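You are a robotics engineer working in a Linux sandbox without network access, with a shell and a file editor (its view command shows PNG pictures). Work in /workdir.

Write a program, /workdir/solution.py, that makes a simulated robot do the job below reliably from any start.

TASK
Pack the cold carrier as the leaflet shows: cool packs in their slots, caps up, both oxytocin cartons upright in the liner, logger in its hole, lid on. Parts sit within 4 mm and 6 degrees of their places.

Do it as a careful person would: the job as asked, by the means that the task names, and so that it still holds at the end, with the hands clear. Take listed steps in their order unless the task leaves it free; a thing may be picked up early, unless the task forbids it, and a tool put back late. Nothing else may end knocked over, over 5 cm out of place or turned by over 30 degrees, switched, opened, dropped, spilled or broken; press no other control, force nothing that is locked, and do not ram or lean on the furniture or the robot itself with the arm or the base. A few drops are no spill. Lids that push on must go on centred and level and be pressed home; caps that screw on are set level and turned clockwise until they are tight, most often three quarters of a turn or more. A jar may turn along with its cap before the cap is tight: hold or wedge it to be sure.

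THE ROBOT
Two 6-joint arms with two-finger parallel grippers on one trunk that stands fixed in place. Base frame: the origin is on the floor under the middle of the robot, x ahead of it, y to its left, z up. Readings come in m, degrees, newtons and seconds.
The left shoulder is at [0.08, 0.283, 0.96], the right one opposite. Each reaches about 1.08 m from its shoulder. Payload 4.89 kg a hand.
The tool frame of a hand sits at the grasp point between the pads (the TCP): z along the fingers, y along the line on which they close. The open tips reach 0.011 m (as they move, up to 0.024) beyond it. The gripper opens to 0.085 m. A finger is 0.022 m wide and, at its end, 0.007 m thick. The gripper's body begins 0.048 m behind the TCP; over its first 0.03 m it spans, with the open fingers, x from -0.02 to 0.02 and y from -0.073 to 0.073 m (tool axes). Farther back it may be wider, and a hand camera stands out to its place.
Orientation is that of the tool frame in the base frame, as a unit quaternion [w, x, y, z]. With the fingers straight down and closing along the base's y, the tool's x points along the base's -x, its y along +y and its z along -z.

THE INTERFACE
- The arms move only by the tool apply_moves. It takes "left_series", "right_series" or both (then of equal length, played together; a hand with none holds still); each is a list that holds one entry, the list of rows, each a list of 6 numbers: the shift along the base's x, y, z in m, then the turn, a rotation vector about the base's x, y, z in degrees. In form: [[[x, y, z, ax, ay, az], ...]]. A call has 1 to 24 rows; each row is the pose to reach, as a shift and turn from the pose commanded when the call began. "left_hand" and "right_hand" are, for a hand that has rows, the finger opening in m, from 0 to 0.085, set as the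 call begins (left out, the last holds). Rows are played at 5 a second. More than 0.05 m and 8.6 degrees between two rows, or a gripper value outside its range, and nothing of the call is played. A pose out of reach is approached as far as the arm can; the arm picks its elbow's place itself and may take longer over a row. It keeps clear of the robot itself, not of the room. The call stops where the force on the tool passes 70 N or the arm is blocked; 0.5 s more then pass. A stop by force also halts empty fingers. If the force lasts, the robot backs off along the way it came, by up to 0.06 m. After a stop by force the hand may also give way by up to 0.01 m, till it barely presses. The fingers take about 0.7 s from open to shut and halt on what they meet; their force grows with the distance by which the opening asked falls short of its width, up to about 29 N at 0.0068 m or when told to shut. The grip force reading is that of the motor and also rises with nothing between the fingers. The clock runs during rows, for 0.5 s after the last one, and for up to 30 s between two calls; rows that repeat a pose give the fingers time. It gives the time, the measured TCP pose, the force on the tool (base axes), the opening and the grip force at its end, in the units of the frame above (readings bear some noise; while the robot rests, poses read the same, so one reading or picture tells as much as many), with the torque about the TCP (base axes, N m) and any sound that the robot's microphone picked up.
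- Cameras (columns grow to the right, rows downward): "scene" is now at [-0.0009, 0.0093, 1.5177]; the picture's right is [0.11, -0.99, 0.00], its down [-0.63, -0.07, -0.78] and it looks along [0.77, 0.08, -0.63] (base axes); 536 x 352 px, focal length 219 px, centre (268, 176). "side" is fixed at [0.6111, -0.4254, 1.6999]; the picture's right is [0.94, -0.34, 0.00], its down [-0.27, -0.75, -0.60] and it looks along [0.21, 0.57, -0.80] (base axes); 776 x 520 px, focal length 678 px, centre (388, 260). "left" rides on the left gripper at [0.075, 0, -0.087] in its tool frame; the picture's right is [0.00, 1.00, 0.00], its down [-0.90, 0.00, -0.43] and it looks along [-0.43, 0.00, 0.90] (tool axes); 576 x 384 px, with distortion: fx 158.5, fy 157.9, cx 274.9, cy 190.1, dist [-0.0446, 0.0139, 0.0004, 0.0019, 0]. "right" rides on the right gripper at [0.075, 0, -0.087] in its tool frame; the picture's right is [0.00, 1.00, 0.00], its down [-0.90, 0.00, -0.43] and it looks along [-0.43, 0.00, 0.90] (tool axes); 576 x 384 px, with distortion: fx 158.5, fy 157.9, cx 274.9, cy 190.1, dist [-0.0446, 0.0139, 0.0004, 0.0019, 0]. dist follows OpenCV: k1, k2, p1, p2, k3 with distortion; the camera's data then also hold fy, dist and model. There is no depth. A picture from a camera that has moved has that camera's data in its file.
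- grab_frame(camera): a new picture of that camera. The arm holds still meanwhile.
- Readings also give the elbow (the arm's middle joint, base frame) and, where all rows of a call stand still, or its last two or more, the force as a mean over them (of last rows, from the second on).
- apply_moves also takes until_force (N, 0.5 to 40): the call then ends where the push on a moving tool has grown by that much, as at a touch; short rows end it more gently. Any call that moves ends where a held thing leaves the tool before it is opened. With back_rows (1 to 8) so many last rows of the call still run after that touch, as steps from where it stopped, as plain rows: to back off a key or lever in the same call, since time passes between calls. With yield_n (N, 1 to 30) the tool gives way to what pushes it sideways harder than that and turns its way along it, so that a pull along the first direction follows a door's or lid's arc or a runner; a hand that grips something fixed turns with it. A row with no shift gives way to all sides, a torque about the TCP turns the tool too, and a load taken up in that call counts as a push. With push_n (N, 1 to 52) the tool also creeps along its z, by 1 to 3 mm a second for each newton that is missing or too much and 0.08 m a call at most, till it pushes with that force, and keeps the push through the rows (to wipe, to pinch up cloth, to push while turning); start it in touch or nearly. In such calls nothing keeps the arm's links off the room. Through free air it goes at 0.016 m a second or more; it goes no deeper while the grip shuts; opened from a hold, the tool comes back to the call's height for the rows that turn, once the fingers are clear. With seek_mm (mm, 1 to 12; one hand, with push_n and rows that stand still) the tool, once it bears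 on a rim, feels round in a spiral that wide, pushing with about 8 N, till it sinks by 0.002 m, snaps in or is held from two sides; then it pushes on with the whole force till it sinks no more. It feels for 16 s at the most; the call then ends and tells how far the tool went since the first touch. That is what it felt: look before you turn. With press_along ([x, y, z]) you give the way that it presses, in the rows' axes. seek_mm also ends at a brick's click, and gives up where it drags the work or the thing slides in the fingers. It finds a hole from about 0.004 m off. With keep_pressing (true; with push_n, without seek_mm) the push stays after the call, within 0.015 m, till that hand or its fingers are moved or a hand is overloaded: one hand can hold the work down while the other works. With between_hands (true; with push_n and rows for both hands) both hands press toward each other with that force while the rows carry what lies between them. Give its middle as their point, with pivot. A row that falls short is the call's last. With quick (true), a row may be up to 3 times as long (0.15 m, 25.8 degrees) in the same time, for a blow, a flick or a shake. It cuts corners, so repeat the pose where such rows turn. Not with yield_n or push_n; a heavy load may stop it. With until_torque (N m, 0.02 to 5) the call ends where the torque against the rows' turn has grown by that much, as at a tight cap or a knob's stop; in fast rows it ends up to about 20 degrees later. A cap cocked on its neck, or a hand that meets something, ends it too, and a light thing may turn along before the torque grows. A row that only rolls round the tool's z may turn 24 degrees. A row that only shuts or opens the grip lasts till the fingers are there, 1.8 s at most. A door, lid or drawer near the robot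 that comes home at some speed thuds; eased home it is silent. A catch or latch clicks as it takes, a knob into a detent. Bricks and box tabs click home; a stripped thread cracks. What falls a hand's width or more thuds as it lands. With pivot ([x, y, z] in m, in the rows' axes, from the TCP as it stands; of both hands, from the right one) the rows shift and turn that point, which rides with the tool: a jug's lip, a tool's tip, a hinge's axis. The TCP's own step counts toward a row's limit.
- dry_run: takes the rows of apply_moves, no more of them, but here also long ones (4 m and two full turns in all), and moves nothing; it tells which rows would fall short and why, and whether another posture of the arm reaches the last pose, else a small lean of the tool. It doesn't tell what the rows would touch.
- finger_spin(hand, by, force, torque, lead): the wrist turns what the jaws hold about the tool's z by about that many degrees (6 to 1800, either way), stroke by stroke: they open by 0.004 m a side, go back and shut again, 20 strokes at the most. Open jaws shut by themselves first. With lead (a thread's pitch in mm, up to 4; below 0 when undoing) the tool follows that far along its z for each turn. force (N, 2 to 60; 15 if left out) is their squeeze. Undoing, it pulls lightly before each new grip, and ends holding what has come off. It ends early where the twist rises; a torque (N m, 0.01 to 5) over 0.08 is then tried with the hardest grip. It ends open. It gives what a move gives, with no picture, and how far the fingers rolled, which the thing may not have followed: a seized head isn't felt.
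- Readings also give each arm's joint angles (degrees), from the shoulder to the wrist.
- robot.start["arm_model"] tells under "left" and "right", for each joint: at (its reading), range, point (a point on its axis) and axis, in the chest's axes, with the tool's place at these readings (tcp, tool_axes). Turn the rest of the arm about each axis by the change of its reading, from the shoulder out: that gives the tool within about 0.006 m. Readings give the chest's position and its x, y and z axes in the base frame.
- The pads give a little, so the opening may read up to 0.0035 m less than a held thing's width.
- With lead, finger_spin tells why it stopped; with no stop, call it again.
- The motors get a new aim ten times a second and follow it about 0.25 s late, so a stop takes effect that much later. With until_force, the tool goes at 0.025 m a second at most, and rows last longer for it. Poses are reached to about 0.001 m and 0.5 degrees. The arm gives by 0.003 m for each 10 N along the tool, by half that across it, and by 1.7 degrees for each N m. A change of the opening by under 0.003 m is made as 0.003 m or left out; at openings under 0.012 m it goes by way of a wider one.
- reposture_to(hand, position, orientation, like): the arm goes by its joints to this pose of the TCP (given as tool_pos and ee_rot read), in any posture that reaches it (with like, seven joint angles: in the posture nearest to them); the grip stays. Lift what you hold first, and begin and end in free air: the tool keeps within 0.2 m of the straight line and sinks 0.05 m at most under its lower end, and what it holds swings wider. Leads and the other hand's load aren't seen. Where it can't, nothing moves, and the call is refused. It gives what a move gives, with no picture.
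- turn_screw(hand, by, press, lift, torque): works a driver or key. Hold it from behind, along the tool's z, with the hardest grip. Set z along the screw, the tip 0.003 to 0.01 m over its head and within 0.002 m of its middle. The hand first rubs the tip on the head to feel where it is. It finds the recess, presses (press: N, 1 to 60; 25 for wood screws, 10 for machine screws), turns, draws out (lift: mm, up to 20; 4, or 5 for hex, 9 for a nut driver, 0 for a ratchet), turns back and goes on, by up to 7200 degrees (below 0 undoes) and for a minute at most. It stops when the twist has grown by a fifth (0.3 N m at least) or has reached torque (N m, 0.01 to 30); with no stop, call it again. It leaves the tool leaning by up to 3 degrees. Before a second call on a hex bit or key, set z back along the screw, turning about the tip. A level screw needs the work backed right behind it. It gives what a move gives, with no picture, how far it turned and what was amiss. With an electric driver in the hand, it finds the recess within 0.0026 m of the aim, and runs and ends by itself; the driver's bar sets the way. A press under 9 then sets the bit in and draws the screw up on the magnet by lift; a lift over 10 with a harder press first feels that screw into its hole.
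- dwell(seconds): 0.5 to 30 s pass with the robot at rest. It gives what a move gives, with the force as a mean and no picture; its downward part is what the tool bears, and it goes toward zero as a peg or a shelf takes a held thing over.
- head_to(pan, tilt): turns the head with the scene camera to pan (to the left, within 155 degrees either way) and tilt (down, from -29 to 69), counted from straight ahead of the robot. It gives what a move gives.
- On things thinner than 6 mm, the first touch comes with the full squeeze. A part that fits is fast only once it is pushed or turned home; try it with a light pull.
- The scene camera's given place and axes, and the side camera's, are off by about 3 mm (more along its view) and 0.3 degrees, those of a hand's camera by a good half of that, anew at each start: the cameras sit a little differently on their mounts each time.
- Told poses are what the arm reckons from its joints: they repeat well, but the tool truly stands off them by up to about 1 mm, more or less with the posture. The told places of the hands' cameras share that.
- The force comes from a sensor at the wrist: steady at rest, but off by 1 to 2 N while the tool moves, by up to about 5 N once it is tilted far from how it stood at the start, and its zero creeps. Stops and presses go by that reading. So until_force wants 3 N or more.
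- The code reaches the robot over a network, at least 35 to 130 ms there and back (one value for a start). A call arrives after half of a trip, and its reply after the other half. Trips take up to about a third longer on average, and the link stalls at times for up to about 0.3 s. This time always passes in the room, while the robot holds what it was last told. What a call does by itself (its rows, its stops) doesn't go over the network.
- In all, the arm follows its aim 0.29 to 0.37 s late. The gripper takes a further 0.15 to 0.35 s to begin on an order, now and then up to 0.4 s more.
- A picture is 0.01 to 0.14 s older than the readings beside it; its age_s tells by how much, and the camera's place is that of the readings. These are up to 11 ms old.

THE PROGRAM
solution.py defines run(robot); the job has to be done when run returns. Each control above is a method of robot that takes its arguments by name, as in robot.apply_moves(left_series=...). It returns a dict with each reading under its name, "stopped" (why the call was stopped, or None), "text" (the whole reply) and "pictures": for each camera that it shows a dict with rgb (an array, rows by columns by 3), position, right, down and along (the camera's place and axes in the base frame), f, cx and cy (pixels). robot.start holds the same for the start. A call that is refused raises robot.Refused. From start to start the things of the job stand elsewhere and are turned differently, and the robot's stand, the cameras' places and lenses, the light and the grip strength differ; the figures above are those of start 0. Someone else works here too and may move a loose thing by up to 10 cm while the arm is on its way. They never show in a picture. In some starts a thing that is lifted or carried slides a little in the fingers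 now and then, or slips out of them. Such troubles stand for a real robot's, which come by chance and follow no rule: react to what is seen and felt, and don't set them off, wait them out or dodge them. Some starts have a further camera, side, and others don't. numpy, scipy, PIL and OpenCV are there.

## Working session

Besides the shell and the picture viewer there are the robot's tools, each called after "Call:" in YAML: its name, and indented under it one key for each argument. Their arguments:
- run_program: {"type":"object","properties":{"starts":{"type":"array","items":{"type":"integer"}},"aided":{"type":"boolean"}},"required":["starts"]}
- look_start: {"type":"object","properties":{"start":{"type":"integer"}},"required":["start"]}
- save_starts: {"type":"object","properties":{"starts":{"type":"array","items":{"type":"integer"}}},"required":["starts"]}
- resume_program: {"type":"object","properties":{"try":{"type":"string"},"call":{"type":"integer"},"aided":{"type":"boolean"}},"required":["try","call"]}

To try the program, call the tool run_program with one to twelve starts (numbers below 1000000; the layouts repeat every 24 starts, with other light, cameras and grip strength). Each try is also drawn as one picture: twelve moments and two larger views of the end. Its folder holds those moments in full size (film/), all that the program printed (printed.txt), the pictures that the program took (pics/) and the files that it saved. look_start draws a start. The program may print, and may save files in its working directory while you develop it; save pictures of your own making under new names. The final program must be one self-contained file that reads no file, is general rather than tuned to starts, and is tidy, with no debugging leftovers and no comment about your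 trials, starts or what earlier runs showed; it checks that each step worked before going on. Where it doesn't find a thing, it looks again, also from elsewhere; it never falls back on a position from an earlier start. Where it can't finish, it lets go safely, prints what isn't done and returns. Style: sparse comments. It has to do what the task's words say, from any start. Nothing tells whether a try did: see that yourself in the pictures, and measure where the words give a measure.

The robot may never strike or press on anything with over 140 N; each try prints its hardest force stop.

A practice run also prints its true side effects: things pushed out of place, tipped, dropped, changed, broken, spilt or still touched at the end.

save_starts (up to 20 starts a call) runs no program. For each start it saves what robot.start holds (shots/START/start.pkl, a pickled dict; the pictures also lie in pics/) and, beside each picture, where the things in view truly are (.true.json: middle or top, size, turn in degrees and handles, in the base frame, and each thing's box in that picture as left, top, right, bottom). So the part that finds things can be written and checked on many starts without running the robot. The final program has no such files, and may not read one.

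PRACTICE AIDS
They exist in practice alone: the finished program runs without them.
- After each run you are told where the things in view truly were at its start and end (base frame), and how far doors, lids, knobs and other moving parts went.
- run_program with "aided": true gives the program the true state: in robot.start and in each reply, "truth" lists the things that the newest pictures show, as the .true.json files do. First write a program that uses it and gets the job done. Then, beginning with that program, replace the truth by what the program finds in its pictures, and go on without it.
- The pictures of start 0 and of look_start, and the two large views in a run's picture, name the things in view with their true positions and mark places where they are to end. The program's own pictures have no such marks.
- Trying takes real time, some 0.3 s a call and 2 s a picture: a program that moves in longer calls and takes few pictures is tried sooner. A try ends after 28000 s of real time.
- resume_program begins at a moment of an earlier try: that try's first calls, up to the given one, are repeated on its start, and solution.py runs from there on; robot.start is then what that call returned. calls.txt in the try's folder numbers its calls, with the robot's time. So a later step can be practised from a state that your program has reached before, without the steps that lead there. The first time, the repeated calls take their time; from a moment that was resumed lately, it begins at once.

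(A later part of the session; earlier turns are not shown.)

```bash
cd /workdir && cat dev/p4_hand.py
```

```text
# ---------------------------------------------------------------- the hands

class Trouble(Exception):
    """A step didn't work out."""


CAMERA = np.array([75, 0, -87]) * MM
HAND_BODY = [box(-38, 38, -38, 38, -150, -66), box(-56, -30, -18, 18, -122, -84), box(30, 97, -17, 17, -118, -83)]
WRIST = box(-55, 55, -55, 55, -330, -150)
OPENEST, SQUEEZE, SLACK = 85 * MM, 9 * MM, 7 * MM


def tip_reach(width):
    return np.interp(width / MM, [28, 57, 64, 85], [24, 20, 18, 11]) * MM


def jaws(width):
    """Boxes round the palm and the fingers, in the tool frame."""
    w, tip = width / 2 / MM, tip_reach(width) / MM
    finger = [(11, w, w + 7, tip - 6, tip), (11, w, w + 13, tip - 38, tip - 6),
              (20, w, w + 22, tip - 60, tip - 38), (20, w + 10, max(w + 33, 64), -100, tip - 44)]
    return [box(-20, 20, -38, 38, -70, -48)] + [
        box(-x, x, side * y0, side * y1, z0, z1) for side in (-1, 1) for x, y0, y1, z0, z1 in finger]


@functools.cache
def hand_shell(*widths):
    """Points on the hand at these openings (mm), in the tool frame."""
    blocks = HAND_BODY + [b for w in widths for b in jaws(w * MM)]
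    return np.vstack([shell(b, 7.5 * MM if b[0][2, 3] > -15 * MM else 22 * MM) for b in blocks])


def hand_points(*widths):
    return hand_shell(*(round(w / MM) for w in widths))


class Hand:
    """One arm: its reach, its motion and its camera."""

    def __init__(self, robot, name):
        self.robot, self.name, self.reading = robot, name, robot.start
        self.mount, self.held, self.held_width = np.eye(4), None, 0.0
        self.grip = self.taken = self.view = self.viewed_from = None
        camera = camera_pose(robot.start["pictures"][name])
        self.lever = (camera[:3, 3] - self.pose[:3, 3]) @ camera[:3, :3]
        arm = robot.start["arm_model"][name]
        point, axis = np.array(arm["point"]), np.array(arm["axis"])
        across = axis[1]
        self.base = point[0] + robot.start["chest position"]
        self.offset = (point[5] - point[0]) @ across
        self.length = sum(np.linalg.norm(np.cross(point[j] - point[i], across)) for i, j in ((1, 3), (3, 4)))
        self.link = np.linalg.norm(np.cross(point[5] - point[6], axis[6]))
        self.stem = abs((point[5] - arm["tcp"]) @ axis[6])
        self.roll_limit = min(np.abs(arm["range"][6])) - 7

    @property
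    def pose(self):
        w, *v = self.reading[self.name + "_ee_rot"]
        return frame(Rotation.from_quat([*v, w]).as_matrix(), self.reading[self.name + "_tool_pos"])

    @property
    def width(self):
        return self.reading[self.name + "_grip_width"]

    @property
    def gripping(self):
        return abs(self.width - self.held_width) < 4 * MM and self.reading[self.name + "_grasp_force"] > 8

    def points(self, *widths):
        """Points on the hand and on what it holds, in the tool frame."""
        own = hand_points(self.width, *widths)
        return np.vstack([own, place(self.grip, self.held.model.shell)]) if self.held else own

    def posture(self, tool):
        """How far the arm is stretched, its last joint's angle, and where its wrist joints are."""
        x, z = tool[:3, 0], tool[:3, 2]
        outer = tool[:3, 3] - self.stem * z - self.base
        bearing = np.arctan2(outer[1], outer[0]) - np.arcsin(self.offset / max(np.hypot(*outer[:2]), 0.2))
        across = np.array([-np.sin(bearing), np.cos(bearing), 0])
        link = unit(np.array([-z[2] * across[1], z[2] * across[0], z[0] * across[1] - z[1] * across[0]]))
        inner = outer - self.link * link
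        wrist = inner - self.offset * across
        roll = np.degrees(np.arctan2(-link @ tool[:3, 1], -link @ x))
        return np.linalg.norm(wrist) / self.length, roll, np.array([outer, inner, wrist]) + self.base

    def strain(self, tool, obstacles=None):
        """The cost of standing in this pose; infinite if the arm can't."""
        stretch, roll, wrist = self.posture(tool)
        if stretch > 0.987 or abs(roll) > self.roll_limit or obstacles and obstacles.distance(wrist).min() < 0.075:
            return np.inf
        lean = angle(tool[:3, 2], -Z)
        return lean / 50 + max(lean - 30, 0) / 10 + max(stretch - 0.955, 0) * 40 + abs(roll) / 400

    def play(self, poses, width=None, **options):
        """Move through the poses and come to rest; False if the way was cut short."""
        start, poses, stopped = self.pose, poses + poses[-1:] * 2, None
        if width is not None:
            options[self.name + "_hand"] = float(np.clip(width, 0, OPENEST))
        while poses and not stopped:
            count = len(poses) if len(poses) <= 22 else 19
            rows = [[*(p[:3, 3] - start[:3, 3]).tolist(), *np.degrees(rotvec(p @ inv(start))).tolist()]
                    for p in poses[:count]]
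            try:
                self.reading = self.robot.apply_moves(**{self.name + "_series": [rows]}, **options)
            except self.robot.Refused as why:
                raise Trouble(f"a move was refused: {why}")
            start, poses, stopped = poses[count - 1], poses[count:], self.reading["stopped"]
        if stopped:
            self.reading = self.robot.dwell(seconds=0.5)
        if self.held:
            thing = self.held
            thing.pose = self.pose @ self.grip
            if not self.gripping:
                thing.lost, self.held = True, None
                raise Trouble(f"the {thing.model.name} has left the fingers")
        return not stopped

    def line(self, goal, step=0.02, **options):
        return self.play(between(self.pose, goal, step=step), **options)

    def back_off(self):
        self.line(self.pose @ shift(z=-0.1))

    def open_to(self, width):
        self.play([self.pose] * 2, width)

    def hover(self, tool, ceiling, points=None):
        """The pose over this one at which hand and load are above the ceiling."""
        points = self.points() if points is None else points
        return raised(tool, max(ceiling - place(tool, points)[:, 2].min(), 0))

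    def route(self, goal, ceiling, width=None):
        """A way above the ceiling that keeps the arm within its reach and its last joint's range."""
        start, points = self.pose, self.points(width or self.width)
        back = unit((self.base - (start[:3, 3] + goal[:3, 3]) / 2) * [1, 1, 0])
        axes = [Z, start[:3, 2]] if self.held else [start[:3, 2]]
        floor = min([ceiling] + [place(t, points)[:, 2].min() for t in (start, goal)]) - 5 * MM
        most = max(0.99, self.posture(start)[0] + 0.003, self.posture(goal)[0] + 0.003)
        bows = [up * Z + pull * back for pull in (0, 0.06, 0.15) for up in (0, 0.03, 0.08)]
        for axis, bow, laps in itertools.product(axes, bows, (0, 1, -1)):
            path = between(start, goal, axis, laps, bow, 0.03 if self.held else 0.045)
            stretch, roll = np.array([self.posture(t)[:2] for t in [start] + path]).T
            if (stretch.max() < most and np.abs(np.diff(roll)).max() < 90
                    and all(place(t, points)[:, 2].min() > floor for t in path)):
                return path
        raise Trouble(f"the {self.name} hand finds no way")

    def lift(self, ceiling):
        goal = self.hover(self.pose, ceiling)
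        if not close(goal, self.pose, 4, 1) and not self.line(goal):
            raise Trouble(f"the {self.name} hand was stopped on its way up")

    def travel(self, goal, ceiling, width=None):
        self.lift(ceiling)
        goal = self.hover(goal, ceiling, self.points(width or self.width))
        if width is None and close(goal, self.pose, 3, 1.5):
            return
        if not self.play(self.route(goal, ceiling, width), width) or not close(self.pose, goal, 8, 4):
            raise Trouble(f"the {self.name} hand didn't get where it should")

    def vantage(self, target, distance, spin, lean):
        """A pose from which the camera sees the target, leaning outward as far as the reach needs."""
        outward = heading(target - self.base)
        for more in range(0, 50, 5):
            tool = turn(Z, outward) @ turn(Y, -lean - more) @ turn(Z, spin) @ DOWN
            tool[:3, 3] = target - tool[:3, :3] @ (distance * unit(Z - 0.2 * X) + CAMERA)
            if self.strain(tool) < np.inf and self.posture(tool)[0] < 0.97:
                return tool

    def look(self):
        view = View(self.robot.grab_frame(camera=self.name)["pictures"][self.name])
        view.told[:3, 3] = self.pose[:3, 3] + view.told[:3, :3] @ self.lever
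        view.pose = view.told @ self.mount
        view.blind = view.cover(moved(self.pose, jaws(self.width) + HAND_BODY[:1]), 2)
        self.view, self.viewed_from = view, self.pose
        return view

    def would_see(self, tool, points):
        """Which of the points would show from this pose, past the held thing."""
        points = place(self.viewed_from @ inv(tool), points)
        load = Boxes(moved(self.viewed_from @ self.grip, self.held.model.solids, 3 * MM))
        return self.view.shows(self.view.project(points)) & ~load.hide(self.view.eye, points)

    def calibrate(self, views, guess, height_spread):
        """Find the camera's mount from views of the carrier; returns the carrier's pose, or None."""
        sigma = np.r_[spread(2.5, 2.5, 3, 0.3, 0.3, 0.3), spread(20, 20, height_spread, 0.1, 0.1, 20)]

        def solution(x):
            return twist(x[:6] * sigma[:6]), guess @ twist(x[6:12] * sigma[6:])

        def errors(x):
            mount, pose = solution(x)
            return np.concatenate([m.error(pose, m.view.told @ mount) for m in matches])

        x, pose = np.zeros(13), guess
        for reach in (5, 4, 3, 2, 2):
            matches = [Match(v, CARRIER, pose, Others(), reach) for v in views]
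            x = settle(errors, x, reach / 3)[0]
            self.mount, pose = solution(x)
            for view in views:
                view.pose = view.told @ self.mount
        shares = [(np.abs(m.error(pose)) < 1).sum() / max(m.tried, 1) for m in matches]
        if min(shares) > 0.3 and np.median(shares) > 0.65:
            return pose
```

```bash
cd /workdir && cat dev/p5_scene.py
```

```text
# ---------------------------------------------------------------- the scene

STAND_FLOOR = 4 * MM
KNOWN, SEATED = spread(2, 2, 2, 2, 2, 2), spread(1, 1, 1, 0.7, 0.7, 1.5)
UPRIGHT = [np.eye(4)]
TOPPLED = [turn(X, 90), turn(X, -90), turn(Y, 90), turn(Y, -90), turn(X, 180)]
LEANING = [turn(axis, a) for axis in (X, Y) for a in (-60, -30, 30, 60, 120, -120)]


def clash(model, pose, boxes):
    """Whether the model in this pose would stand deep in one of the boxes."""
    return boxes.distance(place(pose, np.vstack([model.shell, model.middle]))).min() < -7 * MM


class Thing:
    def __init__(self, model, pose):
        self.model, self.pose = model, pose
        self.seat, self.stand, self.lost, self.tried = None, None, False, []

    @property
    def middle(self):
        return place(self.pose, self.model.middle)

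    @property
    def upright(self):
        return angle(self.pose[:3, 2], Z) < 10

    @property
    def solids(self):
        return [] if self.lost else moved(self.pose, self.model.solids)

    def grips(self):
        """The model's grips; those like the ones tried more than once cost more."""
        def repeats(grip):
            return sum(np.abs((grip.tool - tool) * (1, 1, 1, 25)).max() < 0.25 for tool in self.tried)

        return [g._replace(cost=g.cost + 3 * max(repeats(g) - 1, 0)) for g in grips(self.model)]

    def near(self, pose, millimetres, degrees):
        turned = gap(self.pose, pose)[1] if self.model.symmetry else angle(self.pose[:3, 2], pose[:3, 2])
        return turned < degrees and np.linalg.norm(place(pose, self.model.middle) - self.middle) < millimetres * MM


class Scene:
    """What is known of the things on the bench. Packed things ride with the carrier."""

    def __init__(self, bench):
        self.bench, self.things, self.walls, self.other_hand, self.ground = bench, [], [], [], None

    @property
    def carrier(self):
        return self.things[0]

    def all(self, model):
        return [t for t in self.things if t.model is model]

    def loose(self, model):
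        return sorted((t for t in self.all(model) if t.seat is None), key=lambda t: t.middle[0])

    def put(self, thing, pose):
        thing.pose, thing.lost = pose, False
        if thing.model.stand and thing.upright and abs(pose[2, 3] - self.bench - STAND_FLOOR) < 2.5 * MM:
            thing.stand = moved(pose, [thing.model.stand])[0]
        for packed in self.things:
            if packed.seat is not None:
                packed.pose = self.carrier.pose @ packed.seat

    def blocks(self, *without):
        stands = [t.stand for t in self.things if t.stand]
        return [b for t in self.things if t not in without for b in t.solids] + stands + self.other_hand

    def cover(self, model, *without, more=()):
        alike = [b for t in self.things if t not in without and t.model.colour == model.colour for b in t.solids]
        return Others(self.blocks(*without) + list(more), alike)

    def obstacles(self, *without):
        return Boxes(self.blocks(*without) + self.walls)

    def ceiling(self, *without):
        tops = [place(t.pose, t.model.shell)[:, 2].max() for t in self.things if t not in without and not t.lost]
        return max(tops + [self.bench + 0.11]) + 15 * MM

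    def bound(self):
        """Take the bench as level under all things, and what lies behind the last of them as a wall."""
        points = np.vstack([place(t.pose, t.model.shell) for t in self.things])
        points = points[:, :2] if self.ground is None else np.vstack([points[:, :2], self.ground[:, 0]])
        self.ground = cv2.convexHull(points.astype(np.float32))
        near, far = points[:, 0].min() - 0.1, points[:, 0].max() + 0.04
        self.walls = [(shift(near + 0.5, 0, self.bench - 0.2), np.array([0.5, 1, 0.2])),
                      (shift(far, 0, self.bench) @ turn(Y, 12) @ shift(0.1), np.array([0.1, 1, 0.32]))]

    def fit(self, model, guess, views, without=(), reaches=(5, 3, 2), doubt=np.inf):
        """Fit a thing as resting flat on the bench or in its stand if it nearly does, else as free."""
        middle, stand, sigma = place(guess, model.middle), [], FREE
        axis = guess[:3, np.abs(guess[2, :3]).argmax()]
        flat = twist(np.r_[0, 0, 0, np.cross(axis * np.sign(axis[2]), Z)]) @ frame(guess[:3, :3])
        flat = frame(pos=middle) @ flat @ shift(*-model.middle)
        low = place(flat, model.shell)[:, 2].min() - self.bench
        if abs(axis[2]) > np.cos(np.radians(2.5)) and abs(low - 2 * MM) < 5 * MM:
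            guess, sigma = raised(flat, -low), RESTING
            if model.stand and flat[2, 2] > 0.9 and low > 2 * MM:
                guess = raised(guess, STAND_FLOOR)
                stand = moved(guess, [model.stand])
        others = self.cover(model, *without, more=stand)
        return Fit(model, guess, views, others, np.minimum(sigma, doubt), frame(pos=middle), reaches)

    def best_twin(self, model, pose, views, without, was=None):
        """Of the turns with the same outline, the one whose marks are seen, or else that nearest to how it was."""
        fits = [self.fit(model, pose @ turn(Z, a), views, without, (3, 2)) for a in model.twins]
        return max(fits, key=lambda f: f.evidence + (0 if was is None else 6 * f.pose[:3, 0] @ was[:3, 0]))

    def search(self, model, views, middle, span, postures=UPRIGHT, lifts=(0,), without=(), count=5, was=None):
        """Fits of the model within span of middle, the best first."""
        pitch, level = np.clip(model.size.min() / 5, 5 * MM, 12 * MM), len(lifts) == 1
        line = np.arange(-span, span + pitch / 2, pitch)
        grid = np.stack(np.meshgrid(line, line, [0]), -1).reshape(-1, 3) + [middle[0], middle[1], self.bench]
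        others = self.cover(model, *without)
        solid = Boxes([b for t in self.things if t not in without and (level or t.model not in (CARRIER, LINER))
                       for b in t.solids])
        known = [b for t in self.all(model) if t not in without for b in t.solids]
        fresh = [view.without(known) for view in views]
        jitter = spread(4, 4, 0, 0, 0, 5) if level else spread(4, 4, 4, *[10 * (len(postures) > 1)] * 2, 6)
        guesses = []
        for posture in postures:
            about, erect = posture @ shift(z=-model.key_height), posture[2, 2] == 1
            height = -place(about, model.shell)[:, 2].min() + STAND_FLOOR * bool(model.stand and erect)
            centres = likely_places(model, np.vstack([grid + (height + lift) * Z for lift in lifts]), fresh)
            centres = centres[solid.distance(centres) > 2 * MM]
            yaws = np.arange(0, 90 if model is CARRIER else model.symmetry or 1, 10) if erect else range(0, 360, 20)
            poses = np.array([turn(Z, yaw) @ about for yaw in yaws])[None].repeat(len(centres), 0)
            poses[:, :, :3, 3] += centres[:, None]
            guesses += peaks(model, poses.reshape(-1, 4, 4), fresh, others, count, jitter)
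        if len(guesses) > 2 * count:
            guesses = distinct(model, np.array(guesses), merit(model, guesses, fresh, others), 2 * count)
        rough = [self.fit(model, guess, views, without, (5, 4, 3)) for guess in guesses]
        fits = [self.best_twin(model, fit.pose, views, without, was) for fit in rough]
        return sorted((f for f in fits if not clash(model, f.pose, solid)), key=lambda f: -f.rank)

    def collect(self, model, count, views):
        """Add the things of this kind that the views show, up to count in all."""
        if len(self.all(model)) < count:
            for fit in self.search(model, views, self.carrier.middle, 0.4, count=2 * count + 3):
                taken = Boxes([b for t in self.things for b in t.solids])
                if fit.good and not clash(model, fit.pose, taken) and len(self.all(model)) < count:
                    self.things.append(Thing(model, fit.pose))
                    self.put(self.things[-1], fit.pose)
        return len(self.all(model)) == count

    def gone(self, thing, view):
        """Whether the view shows that the thing isn't in its known place."""
        fit = self.fit(thing.model, thing.pose, [view], [thing], doubt=KNOWN)
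        return fit.refuted or fit.good and not thing.near(fit.pose, 6, 6)

    def in_sight(self, thing, view):
        distance = np.linalg.norm(thing.middle - view.eye)
        whole = thing.model.area / 4 * view.focal.prod() / distance ** 2
        area = agreement(thing.model, [thing.pose], [view], self.cover(thing.model, thing))[1, 0]
        return distance < 0.4 and area > max(whole / 2, 100)

    def measure(self, thing, views, correct=True):
        """Whether these views show the thing in its known place, which they may then correct."""
        fit = self.fit(thing.model, thing.pose, views, [thing], doubt=KNOWN)
        there = fit.good and thing.near(fit.pose, 6, 6)
        if there and correct and fit.doubt < (0.5 if thing is self.carrier else 1.2) * MM:
            self.put(thing, fit.pose)
        return there

    def upended(self, thing, views):
        """Turn the pose end for end if the views show the thing's telltale at the other end."""
        if thing.model not in TELLTALES or thing.upright and thing.model is not LINER:
            return False
        (telltale, pivot), others = TELLTALES[thing.model], self.cover(thing.model, thing)
        turned = thing.pose @ shift(z=2 * pivot) @ turn(X, 180)
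        wrong = sum(telltale(turned, view, others) - telltale(thing.pose, view, others) for view in views) > 0.7
        if wrong:
            thing.pose = turned
        return wrong

    def bears(self, thing, pose):
        """Whether something would hold the thing up in this pose."""
        return self.obstacles(thing).room(place(raised(pose, -6 * MM), thing.model.shell)) < 0

    def regain(self, thing, views, anyhow):
        """Seek a thing that isn't where it was: standing, or else lying or caught on others."""
        tries = [(UPRIGHT, (0,), 0.15)]
        if anyhow:
            tries = [(UPRIGHT + TOPPLED, (0,), 0.35), (UPRIGHT + TOPPLED + LEANING, np.arange(0, 0.125, 0.008), 0.2)]
        riders = [t for t in self.things if t is thing or thing is self.carrier and t.seat is not None]
        fits = []
        for postures, lifts, span in tries:
            found = self.search(thing.model, views, thing.middle, span, postures, lifts, riders, was=thing.pose)
            fits += [f for f in found if f.good and (len(lifts) == 1 or f.score > 0.5 and self.bears(thing, f.pose))]
            fits.sort(key=lambda f: -f.rank * (1 + 0.1 * f.pose[2, 2]))
            if fits and fits[0].score > 0.7:
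                break
        if fits:
            self.put(thing, fits[0].pose)
        return bool(fits)

    def free(self, model, seats):
        packed = [t.seat for t in self.all(model) if t.seat is not None]
        return [s for s in seats if all(gap(s, p)[0] > 0.01 for p in packed)]

    def aims(self, model, seats):
        """Where in the carrier to aim for these seats, in every turn that suits the model, with costs."""
        packed = [t.seat for t in self.all(CARTON) if t.seat is not None]
        if model is CARTON and packed:
            side, (x, y) = np.sign(seats[0][1, 3]), self.all(LINER)[0].seat[:2, 3]
            seats = [shift(x, (y + packed[0][1, 3] + side * 44.5 * MM) / 2, seats[0][2, 3])]
        turns = range(0, 360, min(model.symmetry, 180) or 30)
        return [(s @ turn(Z, a), 3 * (model.symmetry == 360 and a > 0)) for s in seats for a in turns]

    def find_seated(self, thing, seats, views):
        """Look for the thing in these seats, home or caught on the way down."""
        model, others, best = thing.model, self.cover(thing.model, thing), (0, None)
        for seat, a, z in itertools.product(seats, model.twins, np.arange(0, 0.05, 4 * MM)):
            pose = raised(self.carrier.pose @ seat @ turn(Z, a), z)
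            if agreement(model, [pose], views, others)[0, 0] > 0.5 and tint(model, pose, views) > 3:
                fit = Fit(model, pose, views, others, SEATED, raised(pose, 0.05))
                weight = fit.good * fit.evidence * fit.score * (1 if z else 1.2) - fit.surprise / 3
                best = max(best, (weight, fit.pose), key=lambda b: b[0])
        if best[0]:
            self.put(thing, best[1])
        return best[0] > 0

    def seat_under(self, thing, seats):
        """The seat in which the thing stands, and how far it stands over its floor."""
        for seat, a in itertools.product(seats, range(0, 360, min(thing.model.symmetry, 180) or 360)):
            home = self.carrier.pose @ seat @ turn(Z, a)
            proud = thing.pose[2, 3] - home[2, 3]
            if thing.near(raised(home, proud), 3.8, 5.5):
                return seat, proud
        return None, np.inf

    def rests(self, thing, shun=None):
        """Poses for the thing on free parts of the bench, away from shun, with costs."""
        model, blocks = thing.model, Boxes(self.blocks(thing) + (shun.solids if shun else []))
        corner, far = self.ground.min(0)[0], self.ground.max(0)[0]
        grid = np.array([(x, y, self.bench + 0.01) for x in np.arange(corner[0], far[0], 0.01)
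                         for y in np.arange(corner[1], far[1], 0.01)])
        inside = np.array([cv2.pointPolygonTest(self.ground, tuple(p[:2]), True) for p in grid])
        space = np.minimum(blocks.distance(grid), inside + 0.025) * (inside > 0.015)
        spots = []
        for i in np.argsort(-space)[:400]:
            if space[i] > 0.015 and len(spots) < 5 and all(np.linalg.norm(grid[i] - p) > 0.04 for p in spots):
                spots.append(grid[i])
        postures = [turn(Z, heading(thing.pose[:3, 0]) + a) for a in range(0, 360, 30)]
        postures += [turn(Z, a) @ lying for a in range(0, 360, 90) for lying in TOPPLED[:4] if not thing.upright]
        goals = []
        for spot, posture in itertools.product(spots, postures):
            pose = frame(pos=spot) @ posture @ shift(*-model.middle)
            pose = raised(pose, self.bench - place(pose, model.shell)[:, 2].min())
            room = blocks.room(place(pose, model.shell), 0.03)
            if room > 5 * MM:
                goals.append((pose, (0.03 - room) * 100 + 12 * (1 - pose[2, 2]) + 2 * pose[0, 2]))
        return goals


# ---------------------------------------------------------------- choosing a grip

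Grip = namedtuple("Grip", "tool width cost")
Plan = namedtuple("Plan", "cost hand grip opening goal index")


@functools.cache
def grips(model):
    """Ways to hold a model: the tool's pose in its frame, the width held and what speaks against it."""
    along, across = np.meshgrid(np.arange(0.5, 37), np.arange(-10.5, 11))
    found = []
    for yaws, width, breadth, low, high in model.holds:
        for side in (0, 90, 180, 270):
            half, top = (breadth, (high - low) / 2) if side % 180 == 0 else ((high - low) / 2, breadth)
            offsets = (0, 0.35, -0.35, 0.6, -0.6, 0.8, -0.8) if half > 10 else (0,)
            for tilt, bite, offset in itertools.product(range(-50, 51, 5), (6, 10, 14, 17, 20), offsets):
                sin, cos = np.sin(np.radians(tilt)), np.cos(np.radians(tilt))
                u, z = offset * half + bite / 2 * sin / cos, top - bite
                on = (abs(u - along * sin + across * cos) < half) & (abs(z + along * cos + across * sin) < top)
                depth = on.sum() / min(22, 2 * half, 2 * top)
                if depth < 9:
                    continue
                held = shift(u * MM, 0, z * MM) @ turn(Y, -tilt) @ DOWN @ shift(z=-tip_reach(width * MM))
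                cost = 0.2 * (20 - min(depth, 20)) + 1.5 * abs(offset) * min(half / 30, 1) + 0.7 * (breadth > width)
                for yaw in yaws:
                    tool = shift(z=(low + high) / 2 * MM) @ turn(Z, yaw) @ turn(Y, side) @ held
                    eye = place(tool, CAMERA)
                    flank = (np.abs(eye[:2]) - model.size[:2] / 2).max() / max(eye[2], 0.05)
                    found.append(Grip(tool, width * MM, cost + 8 * np.clip(0.2 - flank, 0, 0.25)))
    return sorted(found, key=lambda g: g.cost)


def release_height(tool, width, obstacles):
    """How far over this pose the fingers are free to open."""
    return obstacles.rise(place(tool, hand_points(width, min(width + SLACK, OPENEST))), 1.5 * MM)


def plan(scene, hands, thing, goals, most_drop, choices):
    """The best hand, grip and goal for moving the thing; goals are (pose, cost)."""
    obstacles, itself = scene.obstacles(thing), Boxes(thing.solids)
    ceiling, best, falls = scene.ceiling(thing), Plan(np.inf, *[None] * 5), {}

    def strain(hand, pose, grip):
        tool = pose @ grip.tool
        if tool[2, 2] > -np.cos(np.radians(58)) or hand.strain(tool) == np.inf:
            return np.inf
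        lift = ceiling - place(pose, thing.model.shell)[:, 2].min()
        return max(hand.strain(tool, obstacles), hand.strain(raised(tool, max(lift, 0))))

    def fall(pose, grip):
        key = grip.width, (np.round(pose @ grip.tool, 4) + 0.0).tobytes()
        if key not in falls:
            drop = release_height(pose @ grip.tool, grip.width, obstacles) / MM
            falls[key] = 0.12 * drop + 0.2 * max(drop - 25, 0) if drop <= most_drop / MM else np.inf
        return falls[key]

    def entry(grip):
        tool, ways = thing.pose @ grip.tool, [(np.inf, None)]
        for play in (9, 6, 4):
            opening = min(grip.width + 2 * play * MM, OPENEST)
            room = obstacles.room(place(tool, hand_points(opening, grip.width))) / MM
            if room > 1.5 and itself.room(place(tool, hand_points(opening))) > 3 * MM:
                ways.append((0.6 * max(7 - room, 0) + 0.3 * (9 - play), opening))
            if room > 7:
                break
        return min(ways, key=lambda w: w[0])

    for grip in choices:
        costs = [(grip.cost + strain(hand, thing.pose, grip), hand) for hand in hands if grip.cost < best.cost]
        if not any(cost < best.cost for cost, _ in costs):
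            continue
        tight, opening = entry(grip)
        for (cost, hand), (index, (goal, extra)) in itertools.product(costs, enumerate(goals)):
            cost += tight + extra
            cost += strain(hand, goal, grip) if cost < best.cost else 0
            if cost < best.cost and cost + fall(goal, grip) < best.cost:
                best = Plan(cost + fall(goal, grip), hand, grip, opening, goal, index)
    return best if best.hand else None
```

```bash
cd /workdir && cat dev/p6_job.py
```

```text
# ---------------------------------------------------------------- the job

ROUGH_BENCH, MOST_DROP = 0.85, 45 * MM
FIRM, SLID = spread(0.6, 0.5, 0.6, 0.4, 0.5, 0.4), spread(8, 0.6, 10, 0.6, 8, 0.6)
NUDGES = np.array([(0, 0), (0, 0), (1, 0), (-1, 0), (0, 1), (0, -1), (2, 0), (-2, 0)]) * 0.9 * MM


class Job:
    def __init__(self, robot):
        self.robot, self.scene = robot, Scene(ROUGH_BENCH)
        self.hands = [Hand(robot, name) for name in ("left", "right")]
        self.just_found, self.cleared = set(), set()

    # -- looking

    def park(self, hand):
        spot = np.r_[hand.base[:2] + (0.47, 0), self.scene.bench + 0.33]
        goal = frame(pos=spot) @ DOWN
        if hand.held:
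            swing = turn(Z, -heading(hand.pose[:3, 3] - hand.base))
            goal = frame((swing @ hand.pose)[:3, :3], spot)
        if np.linalg.norm(hand.pose[:3, 3] - spot) > 0.03:
            hand.travel(goal, self.scene.ceiling(hand.held))

    def make_way(self, hand):
        for other in self.hands:
            if other is not hand:
                self.park(other)

    def view_from(self, hand, tool):
        self.make_way(hand)
        hand.travel(tool, self.scene.ceiling(*(h.held for h in self.hands)) + 0.02,
                    None if hand.width > 0.08 else OPENEST)
        return hand.look()

    def tour(self, middle, offsets, distance, spin, lean):
        """Views of places round middle, each taken by the nearer free hand."""
        views = []
        for offset in offsets:
            target = np.r_[middle[:2] + offset, self.scene.bench + 0.06]
            free = sorted((h for h in self.hands if not h.held), key=lambda h: np.linalg.norm(h.base - target))
            for hand in free:
                tool = hand.vantage(target, distance, spin, lean)
                if tool is not None:
                    views.append(self.view_from(hand, tool))
                    break
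        return views

    def sweeps(self):
        """Views of the whole bench, each lot from new sides."""
        corners = [(0, 0.16), (0.17, 0.12), (0.17, -0.12), (0, -0.18)]
        for spin, lean, wide in ((0, 5, 1), (80, 0, 1), (-80, 0, 1.3), (150, 25, 1)):
            corners = corners[::-1]
            yield self.tour(self.scene.carrier.middle, np.array(corners) * [1, wide], 0.28, spin, lean)

    def sight_carrier(self):
        """Rough places of the carrier, from the head's camera."""
        pan, tilt = self.robot.start["head pan, tilt"]
        for aside in (0, 25, -25):
            if aside:
                self.robot.head_to(pan=pan + aside, tilt=tilt)
            view = View(self.robot.grab_frame(camera="scene")["pictures"]["scene"])
            for fit in self.scene.search(CARRIER, [view], (0.7, 0), 0.45)[:2]:
                if fit.fill > 0.5:
                    yield fit.pose

    def calibrate(self, hand, rough):
        """Calibrate the hand's camera on the carrier; returns the views taken, or none if it failed."""
        scene, target, first = self.scene, place(rough, 0.08 * Z), not self.scene.things
        tools = [hand.vantage(target, d, spin, lean) for d, spin, lean in
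                 ((0.28, 0, 25), (0.22, 85, 0), (0.2, 0, 0), (0.22, -85, 0), (0.24, -150, 25))]
        hand.mount = np.eye(4)
        views = [self.view_from(hand, tool) for tool in tools if tool is not None]
        lifts = np.arange(-0.03, 0.031, 0.015) if first else (0,)
        fits = scene.search(CARRIER, views, target, 0.09, lifts=lifts, without=scene.things, count=6)
        for guess in [thing.pose for thing in scene.things + fits[:3]]:
            guess = frame(pos=guess[:3, 3]) @ turn(Z, heading(guess[:3, 0]))
            pose = hand.calibrate(views, guess if first else at_height(guess, scene.bench), 10 if first else 0.7)
            if pose is not None:
                scene.bench = pose[2, 3] if first else (scene.bench + pose[2, 3]) / 2
                scene.things = [Thing(CARRIER, scene.best_twin(CARRIER, pose, views, scene.things).pose)]
                return views
        return []

    def gather(self, views):
        """Look the bench over until all parts are known."""
        scene = self.scene
        for more in self.sweeps():
            views += more
            if any(all([scene.collect(model, len(seats), views) for model, seats, _ in STEPS[::-1]])
                   for _ in range(2)):
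                break
            views = more
        for thing in scene.things[1:]:
            if thing.seat is None and not thing.lost:
                fit = scene.fit(thing.model, thing.pose, views, [thing])
                fit = scene.best_twin(thing.model, fit.pose, views, [thing], thing.pose)
                if fit.good:
                    scene.put(thing, fit.pose)
        scene.bound()

    def survey(self):
        views = []
        for hand in self.hands:
            self.park(hand)
        for hand in self.hands:
            for rough in itertools.chain([t.pose for t in self.scene.things], self.sight_carrier()):
                taken = self.calibrate(hand, rough)
                if taken:
                    views += taken
                    break
                self.park(hand)
            else:
                raise Trouble("the carrier wasn't found")
        self.gather(views)

    def seek(self, thing, seats=()):
        """Look for a thing that isn't where it was, near its last place first."""
        scene, views = self.scene, []
        thing.lost = True
        near = [view for distance, spin in ((0.28, 0), (0.24, 85), (0.24, -85))
                for view in self.tour(thing.middle, [(0, 0)], distance, spin, 0)]
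        for more in itertools.chain([near], self.sweeps()):
            views = views[-3:] + more
            if thing is not scene.carrier and not scene.measure(scene.carrier, more):
                scene.regain(scene.carrier, more, False)
            for other in self.loose():
                gone = [scene.gone(other, view) for view in more if scene.in_sight(other, view)]
                other.lost = other is not scene.carrier and len(gone) > 1 and all(gone)
            if scene.find_seated(thing, seats, views) or scene.regain(thing, views, True):
                if thing.model is LINER and not thing.upright:
                    views += self.tour(thing.middle, np.outer((-0.17, 0.17), thing.pose[:2, 2]), 0.2, 0, 0)
                scene.upended(thing, views)
                return self.just_found.add(thing)
        raise Trouble(f"the {thing.model.name} wasn't found")

    def loose(self):
        """The carrier and the things that stand about in known places."""
        held = [hand.held for hand in self.hands]
        return [t for t in self.scene.things if t.seat is None and not t.lost and t not in held]

    def has_moved(self, thing, view, needed):
        """Whether this view calls for a new plan; a thing that is needed has to be seen in its place."""
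        scene, before = self.scene, thing.pose
        if scene.measure(thing, [view], needed) or scene.regain(thing, [view], False):
            tumbled = needed and (thing in self.just_found or not thing.upright)
            return tumbled and scene.upended(thing, [view]) or not thing.near(before, 6, 8)
        if thing in self.just_found or not needed and not scene.gone(thing, view):
            return False
        self.seek(thing)
        return True

    def review(self, view, target=None):
        """Check the loose things in this view; True if any of them has moved."""
        changed = False
        for thing in sorted(self.loose(), key=lambda t: t is not target):
            if not thing.lost and (thing is target or self.scene.in_sight(thing, view)):
                changed |= self.has_moved(thing, view, thing is target)
        return changed

    # -- picking up

    def fetch(self, thing, goals, most_drop, choices=None):
        """Pick the thing up with a grip that suits one of the goals; None if there is no such grip."""
        scene = self.scene
        for _ in range(5):
            if any(t.lost for t in scene.things):
                raise Trouble("something isn't in its place")
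            chosen = plan(scene, self.hands, thing, goals(), most_drop, choices or thing.grips())
            if chosen is None:
                return None
            hand = chosen.hand
            self.make_way(hand)
            hand.travel(thing.pose @ chosen.grip.tool, scene.ceiling(), chosen.opening)
            if not self.review(hand.look(), thing):
                hand.line(at_height(thing.pose @ chosen.grip.tool, hand.pose[2, 3]))
                self.grasp(hand, thing, chosen.grip, chosen.opening)
                hand.lift(scene.ceiling(thing))
                return chosen
        raise Trouble(f"the {thing.model.name} isn't seen twice in one place")

    def grasp(self, hand, thing, grip, opening):
        scene, name = self.scene, thing.model.name
        self.just_found.clear()
        thing.tried.append(grip.tool)
        thing.lost = not hand.line(thing.pose @ grip.tool, until_force=5)
        if thing.lost:
            raise Trouble(f"the fingers met something above the {name}")
        view = hand.look()
        thing.lost = not scene.measure(thing, [view]) and scene.gone(thing, view)
        if thing.lost:
            raise Trouble(f"the {name} isn't between the fingers")
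        off = place(inv(hand.pose) @ thing.pose, grip.tool[:3, 3])[1]
        if abs(off) > 0.8 * MM:
            hand.line(hand.pose @ shift(y=off))
        hand.open_to(grip.width - SQUEEZE)
        hand.held_width = grip.width
        thing.lost = not hand.gripping
        if thing.lost:
            hand.open_to(opening)
            raise Trouble(f"the fingers didn't close on the {name}")
        seen = inv(hand.pose) @ thing.pose @ grip.tool
        pitch = np.degrees(rotvec(seen)[1])
        hand.grip = hand.taken = shift(seen[0, 3], 0, seen[2, 3]) @ turn(Y, pitch) @ inv(grip.tool)
        hand.held = thing

    def meeting(self, giver, taker, goals):
        """Where the giver is to hold its load out, and the plan by which the taker moves it on."""
        scene, thing, across = self.scene, giver.held, unit(taker.base - giver.base)
        spot = frame(pos=np.r_[(giver.base + taker.base)[:2] / 2 + (0.5, 0), scene.bench + 0.25])
        tools = [spot @ turn(Z, heading(across + ahead * X)) @ turn(Y, -lean) @ turn(Z, spin) @ DOWN
                 for ahead in (0, 0.5) for lean in (0, 25, 40, 55) for spin in range(0, 360, 30)]
        tools.sort(key=lambda t: angle((t @ giver.grip)[:3, 2], unit(Z + 0.6 * across)) + 5 * giver.strain(t))
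        for tool in tools[:10]:
            if giver.strain(tool) < np.inf:
                thing.pose = tool @ giver.grip
                scene.other_hand = moved(tool, [WRIST] + HAND_BODY + jaws(giver.width), 3 * MM)
                chosen = plan(scene, [taker], thing, goals, MOST_DROP, thing.grips())
                if chosen:
                    return tool, chosen
        raise Trouble(f"the {thing.model.name} can't be passed across")

    def pass_across(self, giver, goals):
        """Let the other hand take the held thing by a grip that suits one of the goals."""
        scene, thing = self.scene, giver.held
        taker = next(hand for hand in self.hands if hand is not giver)
        self.make_way(giver)
        self.park(giver)
        self.measure_held(giver, giver.look())
        try:
            tool, chosen = self.meeting(giver, taker, goals)
            giver.travel(tool, scene.ceiling(thing))
            self.measure_held(giver, giver.look())
            taker.travel(thing.pose @ chosen.grip.tool @ shift(z=-0.1), scene.ceiling(thing), chosen.opening)
            if scene.upended(thing, [taker.look()]):
                giver.grip = giver.taken = inv(giver.pose) @ thing.pose
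                raise Trouble(f"the {thing.model.name} is held by the wrong end")
            self.measure_held(giver, giver.look())
            try:
                self.grasp(taker, thing, chosen.grip, chosen.opening)
            except Trouble:
                thing.lost = False
                taker.back_off()
                raise
            giver.held = None
            giver.open_to(giver.held_width + 2 * SLACK)
            giver.back_off()
            return chosen
        finally:
            scene.other_hand = []
            if giver.held:
                thing.pose = giver.pose @ giver.grip

    def measure_held(self, hand, view):
        """Find how the thing lies in the fingers now."""
        thing, tool = hand.held, hand.pose
        model, others = thing.model, self.scene.cover(thing.model, thing)
        firm = Fit(model, tool @ hand.taken, [view], others, FIRM, tool)
        guesses = [tool @ hand.taken]
        if firm.score < 0.7 or firm.surprise > 12:
            slides = itertools.product(range(-15, 16, 3), range(-9, 22, 3), range(-44, 45, 4))
            poses = [tool @ shift(x * MM, 0, z * MM) @ turn(Y, a) @ hand.taken for x, z, a in slides]
            guesses += list(distinct(model, np.array(poses), merit(model, poses, [view]), 4))
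        slid = max((Fit(model, g, [view], others, SLID, tool) for g in guesses), key=lambda f: f.fill * f.evidence)
        if slid.good and (firm.surprise > 12 or slid.evidence > 1.15 * firm.evidence + 2):
            hand.grip = hand.taken = inv(tool) @ slid.pose
        elif firm.good:
            hand.grip = inv(tool) @ firm.pose
        thing.pose = tool @ hand.grip

    # -- putting down

    def release(self, hand):
        hand.held = None
        hand.open_to(hand.held_width + SLACK)
        hand.lift(self.scene.ceiling())

    def set_down(self, hand, rest):
        """Lower the held thing onto the bench by touch and let go."""
        scene, thing = self.scene, hand.held
        hand.travel(rest @ inv(hand.grip), scene.ceiling(thing))
        view = hand.look()
        self.measure_held(hand, view)
        if self.review(view):
            raise Trouble("the bench has changed")
        tool = rest @ inv(hand.grip)
        hand.travel(tool, scene.ceiling(thing))
        drop = release_height(tool, hand.width, scene.obstacles(thing))
        hand.line(raised(tool, 0.015 + drop), until_force=4)
        hand.line(raised(tool, drop or -3 * MM), step=2 * MM, until_force=3)
        self.release(hand)
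        thing.pose = rest
        thing.lost = not scene.measure(thing, [hand.look()])

    def approach(self, hand, seat):
        """Carry the held thing to its seat and find both anew, from where it leaves the carrier in view."""
        scene, thing = self.scene, hand.held
        for _ in range(4):
            ceiling = scene.ceiling(thing)
            over = hand.hover(scene.carrier.pose @ seat @ inv(hand.grip), ceiling)
            corners = place(scene.carrier.pose, np.vstack([CARRIER.corners * (k, 1.7 - k, 1) for k in (0.7, 1)]))
            aside = [frame(pos=unit(over[:3, 0] * [-1, -1, 0]) * d) @ over for d in np.arange(0.02, 0.11, 0.02)]
            lookouts = [over] + [tool for tool in aside if hand.strain(tool) < np.inf]
            self.make_way(hand)
            hand.travel(max(lookouts, key=lambda tool: min(hand.would_see(tool, corners).sum(), 4)), ceiling)
            view = hand.look()
            self.measure_held(hand, view)
            if not self.has_moved(scene.carrier, view, True):
                return hand.travel(scene.carrier.pose @ seat @ inv(hand.grip), ceiling)
        raise Trouble("the carrier isn't seen twice in one place")

    def align(self, hand, goal):
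        """Bring the held thing to goal, a pose in the carrier."""
        scene, thing, trusted = self.scene, hand.held, False
        for _ in range(5):
            hand.line(scene.carrier.pose @ goal @ inv(hand.grip), until_force=5)
            view = hand.look()
            self.measure_held(hand, view)
            if not scene.measure(scene.carrier, [view]) and not trusted and scene.gone(scene.carrier, view):
                self.approach(hand, goal)
                trusted = True
            elif close(thing.pose, scene.carrier.pose @ goal, 2, 1.5):
                return hand.line(scene.carrier.pose @ goal @ inv(hand.grip), until_force=5)
        raise Trouble(f"the {thing.model.name} doesn't come to rest over its seat")

    def insert(self, hand, seat, mouth):
        """Lower the held thing into its seat as far as the fingers can go, and let go."""
        scene, thing = self.scene, hand.held
        self.approach(hand, seat)
        for nudge in NUDGES:
            toward = unit((hand.pose[:3, 0] @ scene.carrier.pose[:3, :3])[:2])
            goal = shift(*(nudge[0] * toward + nudge[1] * toward[::-1] * (-1, 1))) @ seat
            self.align(hand, at_height(goal, mouth + 5 * MM))
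            start, home = hand.pose, scene.carrier.pose @ goal @ inv(hand.grip)
            drop = release_height(home, hand.width, scene.obstacles(thing))
            hand.line(raised(home, drop or -2 * MM), step=3 * MM, until_force=6)
            if hand.pose[2, 3] < max(home[2, 3] + drop + 3 * MM, start[2, 3] - 0.04):
                return self.release(hand)
            hand.line(start)
        raise Trouble(f"the {thing.model.name} doesn't go in")

    def press(self, thing, seat, force):
        """Push the thing down into its seat with shut fingers; returns the hand used."""
        scene, model = self.scene, thing.model
        obstacles, options = scene.obstacles(thing), []
        spot = np.array([0, 0, model.size[2]]) + (model is LINER) * np.array([0, 32, 0]) * MM
        for hand, yaw, lean in itertools.product(self.hands, range(0, 360, 15), (0, 8, 16, 24)):
            lowest = tip_reach(0) + 11 * MM * np.tan(np.radians(lean))
            tool = frame(pos=place(scene.carrier.pose @ seat, spot)) @ turn(Z, yaw) @ turn(Y, -lean) @ DOWN
            tool = tool @ shift(z=-lowest)
            rise = obstacles.rise(place(tool, hand_points(0)), MM)
            over = hand.hover(tool, scene.ceiling(), hand_points(0))
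            options.append((hand.strain(over, obstacles) + rise / MM, hand, raised(tool, rise or -force * 0.5 * MM)))
        cost, hand, tool = min(options, key=lambda o: o[0])
        if cost == np.inf:
            raise Trouble(f"the {model.name} is out of reach")
        self.make_way(hand)
        hand.travel(tool, scene.ceiling(), 0.0)
        hand.line(tool, step=3 * MM, until_force=force)
        hand.lift(scene.ceiling())
        hand.open_to(OPENEST)
        return hand

    # -- the steps

    def bring(self, thing, seats, mouth):
        """Move the thing into one of the seats; returns the hand used, or None if no grip suits."""
        scene = self.scene
        aims = scene.aims(thing.model, seats)
        by_foot = [g._replace(cost=g.cost + 8 * max(g.tool[2, 2], 0))
                   for g in thing.grips() if g.tool[2, 3] < 0.45 * thing.model.size[2]]

        def goals():
            return [(scene.carrier.pose @ aim, cost) for aim, cost in aims]

        chosen = self.fetch(thing, goals, MOST_DROP)
        if not chosen and by_foot and abs(thing.pose[2, 2]) < 0.9:
            chosen = self.fetch(thing, lambda: [(raised(thing.pose, 0.1), 0)], np.inf, by_foot)
            chosen = chosen and self.pass_across(chosen.hand, goals())
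        if chosen:
            self.insert(chosen.hand, aims[chosen.index][0], mouth)
            return chosen.hand

    def rearrange(self, thing):
        """Stand the thing on a free place, or else take one of its neighbours away."""
        scene = self.scene
        apart = {t: Boxes(t.solids).distance(place(thing.pose, thing.model.shell)).min()
                 for t in self.loose() if t is not scene.carrier}
        for other in sorted(apart, key=apart.get):
            if other is thing or apart[other] < 0.08 and (thing, other) not in self.cleared:
                chosen = self.fetch(other, lambda: scene.rests(other, thing), 0.008)
                if chosen:
                    self.set_down(chosen.hand, chosen.goal)
                    return self.cleared.add((thing, other))
        thing.lost = True
        raise Trouble(f"the {thing.model.name} can't be gripped")

    def pack(self, model, seats, mouth):
        """Put one more thing of this kind into the carrier."""
        scene, pressed = self.scene, False
        if len(scene.all(model)) < len(seats) and not scene.loose(model):
            self.gather([])
        if not scene.loose(model):
            raise Trouble(f"a {model.name} wasn't found")
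        seats, thing = scene.free(model, seats), scene.loose(model)[0]
        for _ in range(14):
            while lost := [t for t in [thing] + scene.things if t.lost]:
                self.seek(lost[0], seats if lost[0] is thing else ())
            seat, proud = scene.seat_under(thing, seats)
            if proud < 3 * MM and (pressed or model is not LID):
                thing.seat = inv(scene.carrier.pose) @ raised(thing.pose, -proud)
                return
            try:
                if seat is not None and not pressed:
                    pressed, hand = True, self.press(thing, seat, 20 if model is LID else 10)
                else:
                    pressed = False
                    for thing in [thing] + [t for t in scene.loose(model) if t is not thing and not t.lost]:
                        hand = self.bring(thing, seats, mouth)
                        if hand:
                            break
                    else:
                        self.rearrange(thing)
                        continue
                view = hand.look()
                scene.measure(scene.carrier, [view])
                thing.lost = not scene.find_seated(thing, seats, [view])
            except Trouble as why:
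                print("Trying again:", why)
                self.recover()
        raise Trouble(f"a {model.name} wouldn't go in")

    def recover(self):
        """Bring both hands up and empty."""
        scene = self.scene
        for hand, _ in itertools.product(self.hands, range(3)):
            with contextlib.suppress(Trouble):
                hand.lift(scene.ceiling(hand.held))
                if hand.held:
                    grip = Grip(inv(hand.grip), hand.held_width, 0)
                    chosen = plan(scene, [hand], hand.held, scene.rests(hand.held), 0.015, [grip])
                    if chosen:
                        self.make_way(hand)
                        self.set_down(hand, chosen.goal)
        for hand in self.hands:
            if hand.held:
                thing = hand.held
                with contextlib.suppress(Trouble):
                    hand.line(raised(hand.pose, scene.bench - place(thing.pose, thing.model.shell)[:, 2].min()),
                              until_force=4)
                thing.lost = True
                self.release(hand)

    def undone(self):
        return [model.name for model, seats, _ in STEPS if self.scene.free(model, seats)]


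def run(robot):
    job = Job(robot)
    try:
        job.survey()
        for model, seats, mouth in STEPS:
            for _ in seats:
                job.pack(model, seats, mouth)
    except Trouble as why:
        print(f"Not done ({why}); still to pack:", ", ".join(job.undone()))
    with contextlib.suppress(Trouble):
        job.recover()
        for hand in job.hands:
            job.park(hand)
```

```bash
cd /workdir && sed -n 1,400p runs/021_start38/trace.txt | grep -n -E "#(10[2-9]|11[0-8]) " | cut -c1-220 | head -50; echo ------; grep -E "#(10[3-7]|17[2-9]|18[0-7]) " runs/021_start39/trace.txt | cut -c1-220 | head -60; ls runs/021_start38
```

```text
41:  216 #102   measure carrier d 0.18 fill 0.93 sup 0.99 n 286 err [-0.6 -0.4 -0.8] yaw 0.0 tilt 0.1/0
42:  216 #102 seated cool pack True 0.3s [47.7 -0.5 13.6] fill 0.95 sup 1.00 n 35 err [-0.6 -1.1 -1.2] yaw -0.9 tilt 0.4/0
43:  229 #105   measure liner d 0.19 fill 0.96 sup 1.00 n 108 err [-0.3  0.9 -0.2] yaw 0.3 tilt 0.0/0
44:  229 #105   measure carton d 0.19 fill 0.81 sup 0.64 n 32 err [ 0.5  0.1 -0.8] yaw -0.1 tilt 0.1/0
45:  230 #107    TRUE MOVE liner cup [0.71, -0.095, 0.893] [0.686, -0.075, 0.893] 0
46:  234 #107    STOP right stopped in row 4 (right hand): the force on the tool changed by as much as was asked; the commanded pose now lies on the row's line, as far along as t F [-0.2, -0.3, 0.4] w 0.0851 z 0.9484 
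47:  235 #108 TROUBLE the fingers met something above the liner
48:  250 #117 seated liner False 0.0s [138.1 -69.    1.1] [] err [ 23.7 -19.1  -0.2] yaw -0.7 tilt 0.0/0
49:  250 #117   regain liner True 2.7s [0.686, -0.075, 0.892] err [ 0.3 -0.1 -0.6] yaw 0.3 tilt 0.1/0 ['0.90/0.91', '0.88/0.90', '0.88/0.90', '0.90/0.87']
50:  250 #117 sought liner
------
  204 #103   measure carrier d 0.19 fill 0.97 sup 1.00 n 324 err [0.4 0.5 0.3] yaw -0.5 tilt 0.1/0
  204 #103 seated cool pack True 0.4s [47.5 -0.2 13.5] fill 0.95 sup 1.00 n 33 err [-0.5  0.  -0.2] yaw -0.0 tilt 0.2/0
  217 #106   measure liner d 0.19 fill 0.96 sup 1.00 n 112 err [ 0.3 -0.1 -0.1] yaw 0.5 tilt 0.0/0
  217 #106   measure lid d 0.35 fill 0.82 sup 0.52 n 31 BAD err [-0.6 -0.6 -1. ] yaw 0.3 tilt 0.0/0
  217 #106   regain lid False 0.5s [0.941, -0.081, 0.886] err [ 0.5 -1.2 -0.3] yaw -0.7 tilt 0.0/0 ['0.82/0.53', '0.82/0.52', '0.61/0.38', '0.61/0.35']
  217 #106   measure carton d 0.20 fill 0.87 sup 0.98 n 53 err [ 1.2 -0.3 -0. ] yaw -0.4 tilt 0.1/0
  344 #174   measure lid d 0.19 fill 0.86 sup 0.80 n 177 err [ 0.8 -0.3  0.5] yaw -0.1 tilt 0.1/0
  345 #176    TRUE MOVE carrier lid [0.941, -0.08, 0.886] [0.91, -0.134, 0.886] 0
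  350 #177   measure lid d 0.13 fill 0.53 sup 0.00 n 1 BAD err [32.1 53.5 -0.1] yaw 0.9 tilt 0.0/0
  350 #177 TROUBLE the lid isn't between the fingers
  365 #186 seated lid False 0.0s [130.  168.6   1.5] [] err [31.8 53.7  0.5] yaw 0.9 tilt 0.1/0
  365 #186   regain lid True 3.9s [0.911, -0.135, 0.886] err [ 0.6 -0.6 -0.4] yaw -0.0 tilt 0.1/0 ['0.96/0.98', '0.96/0.98', '0.94/0.98', '0.96/0.94']
  365 #186 sought lid
calls.txt
film
film.png
looks.pkl
pics
printed.txt
solution.py
trace.txt
```

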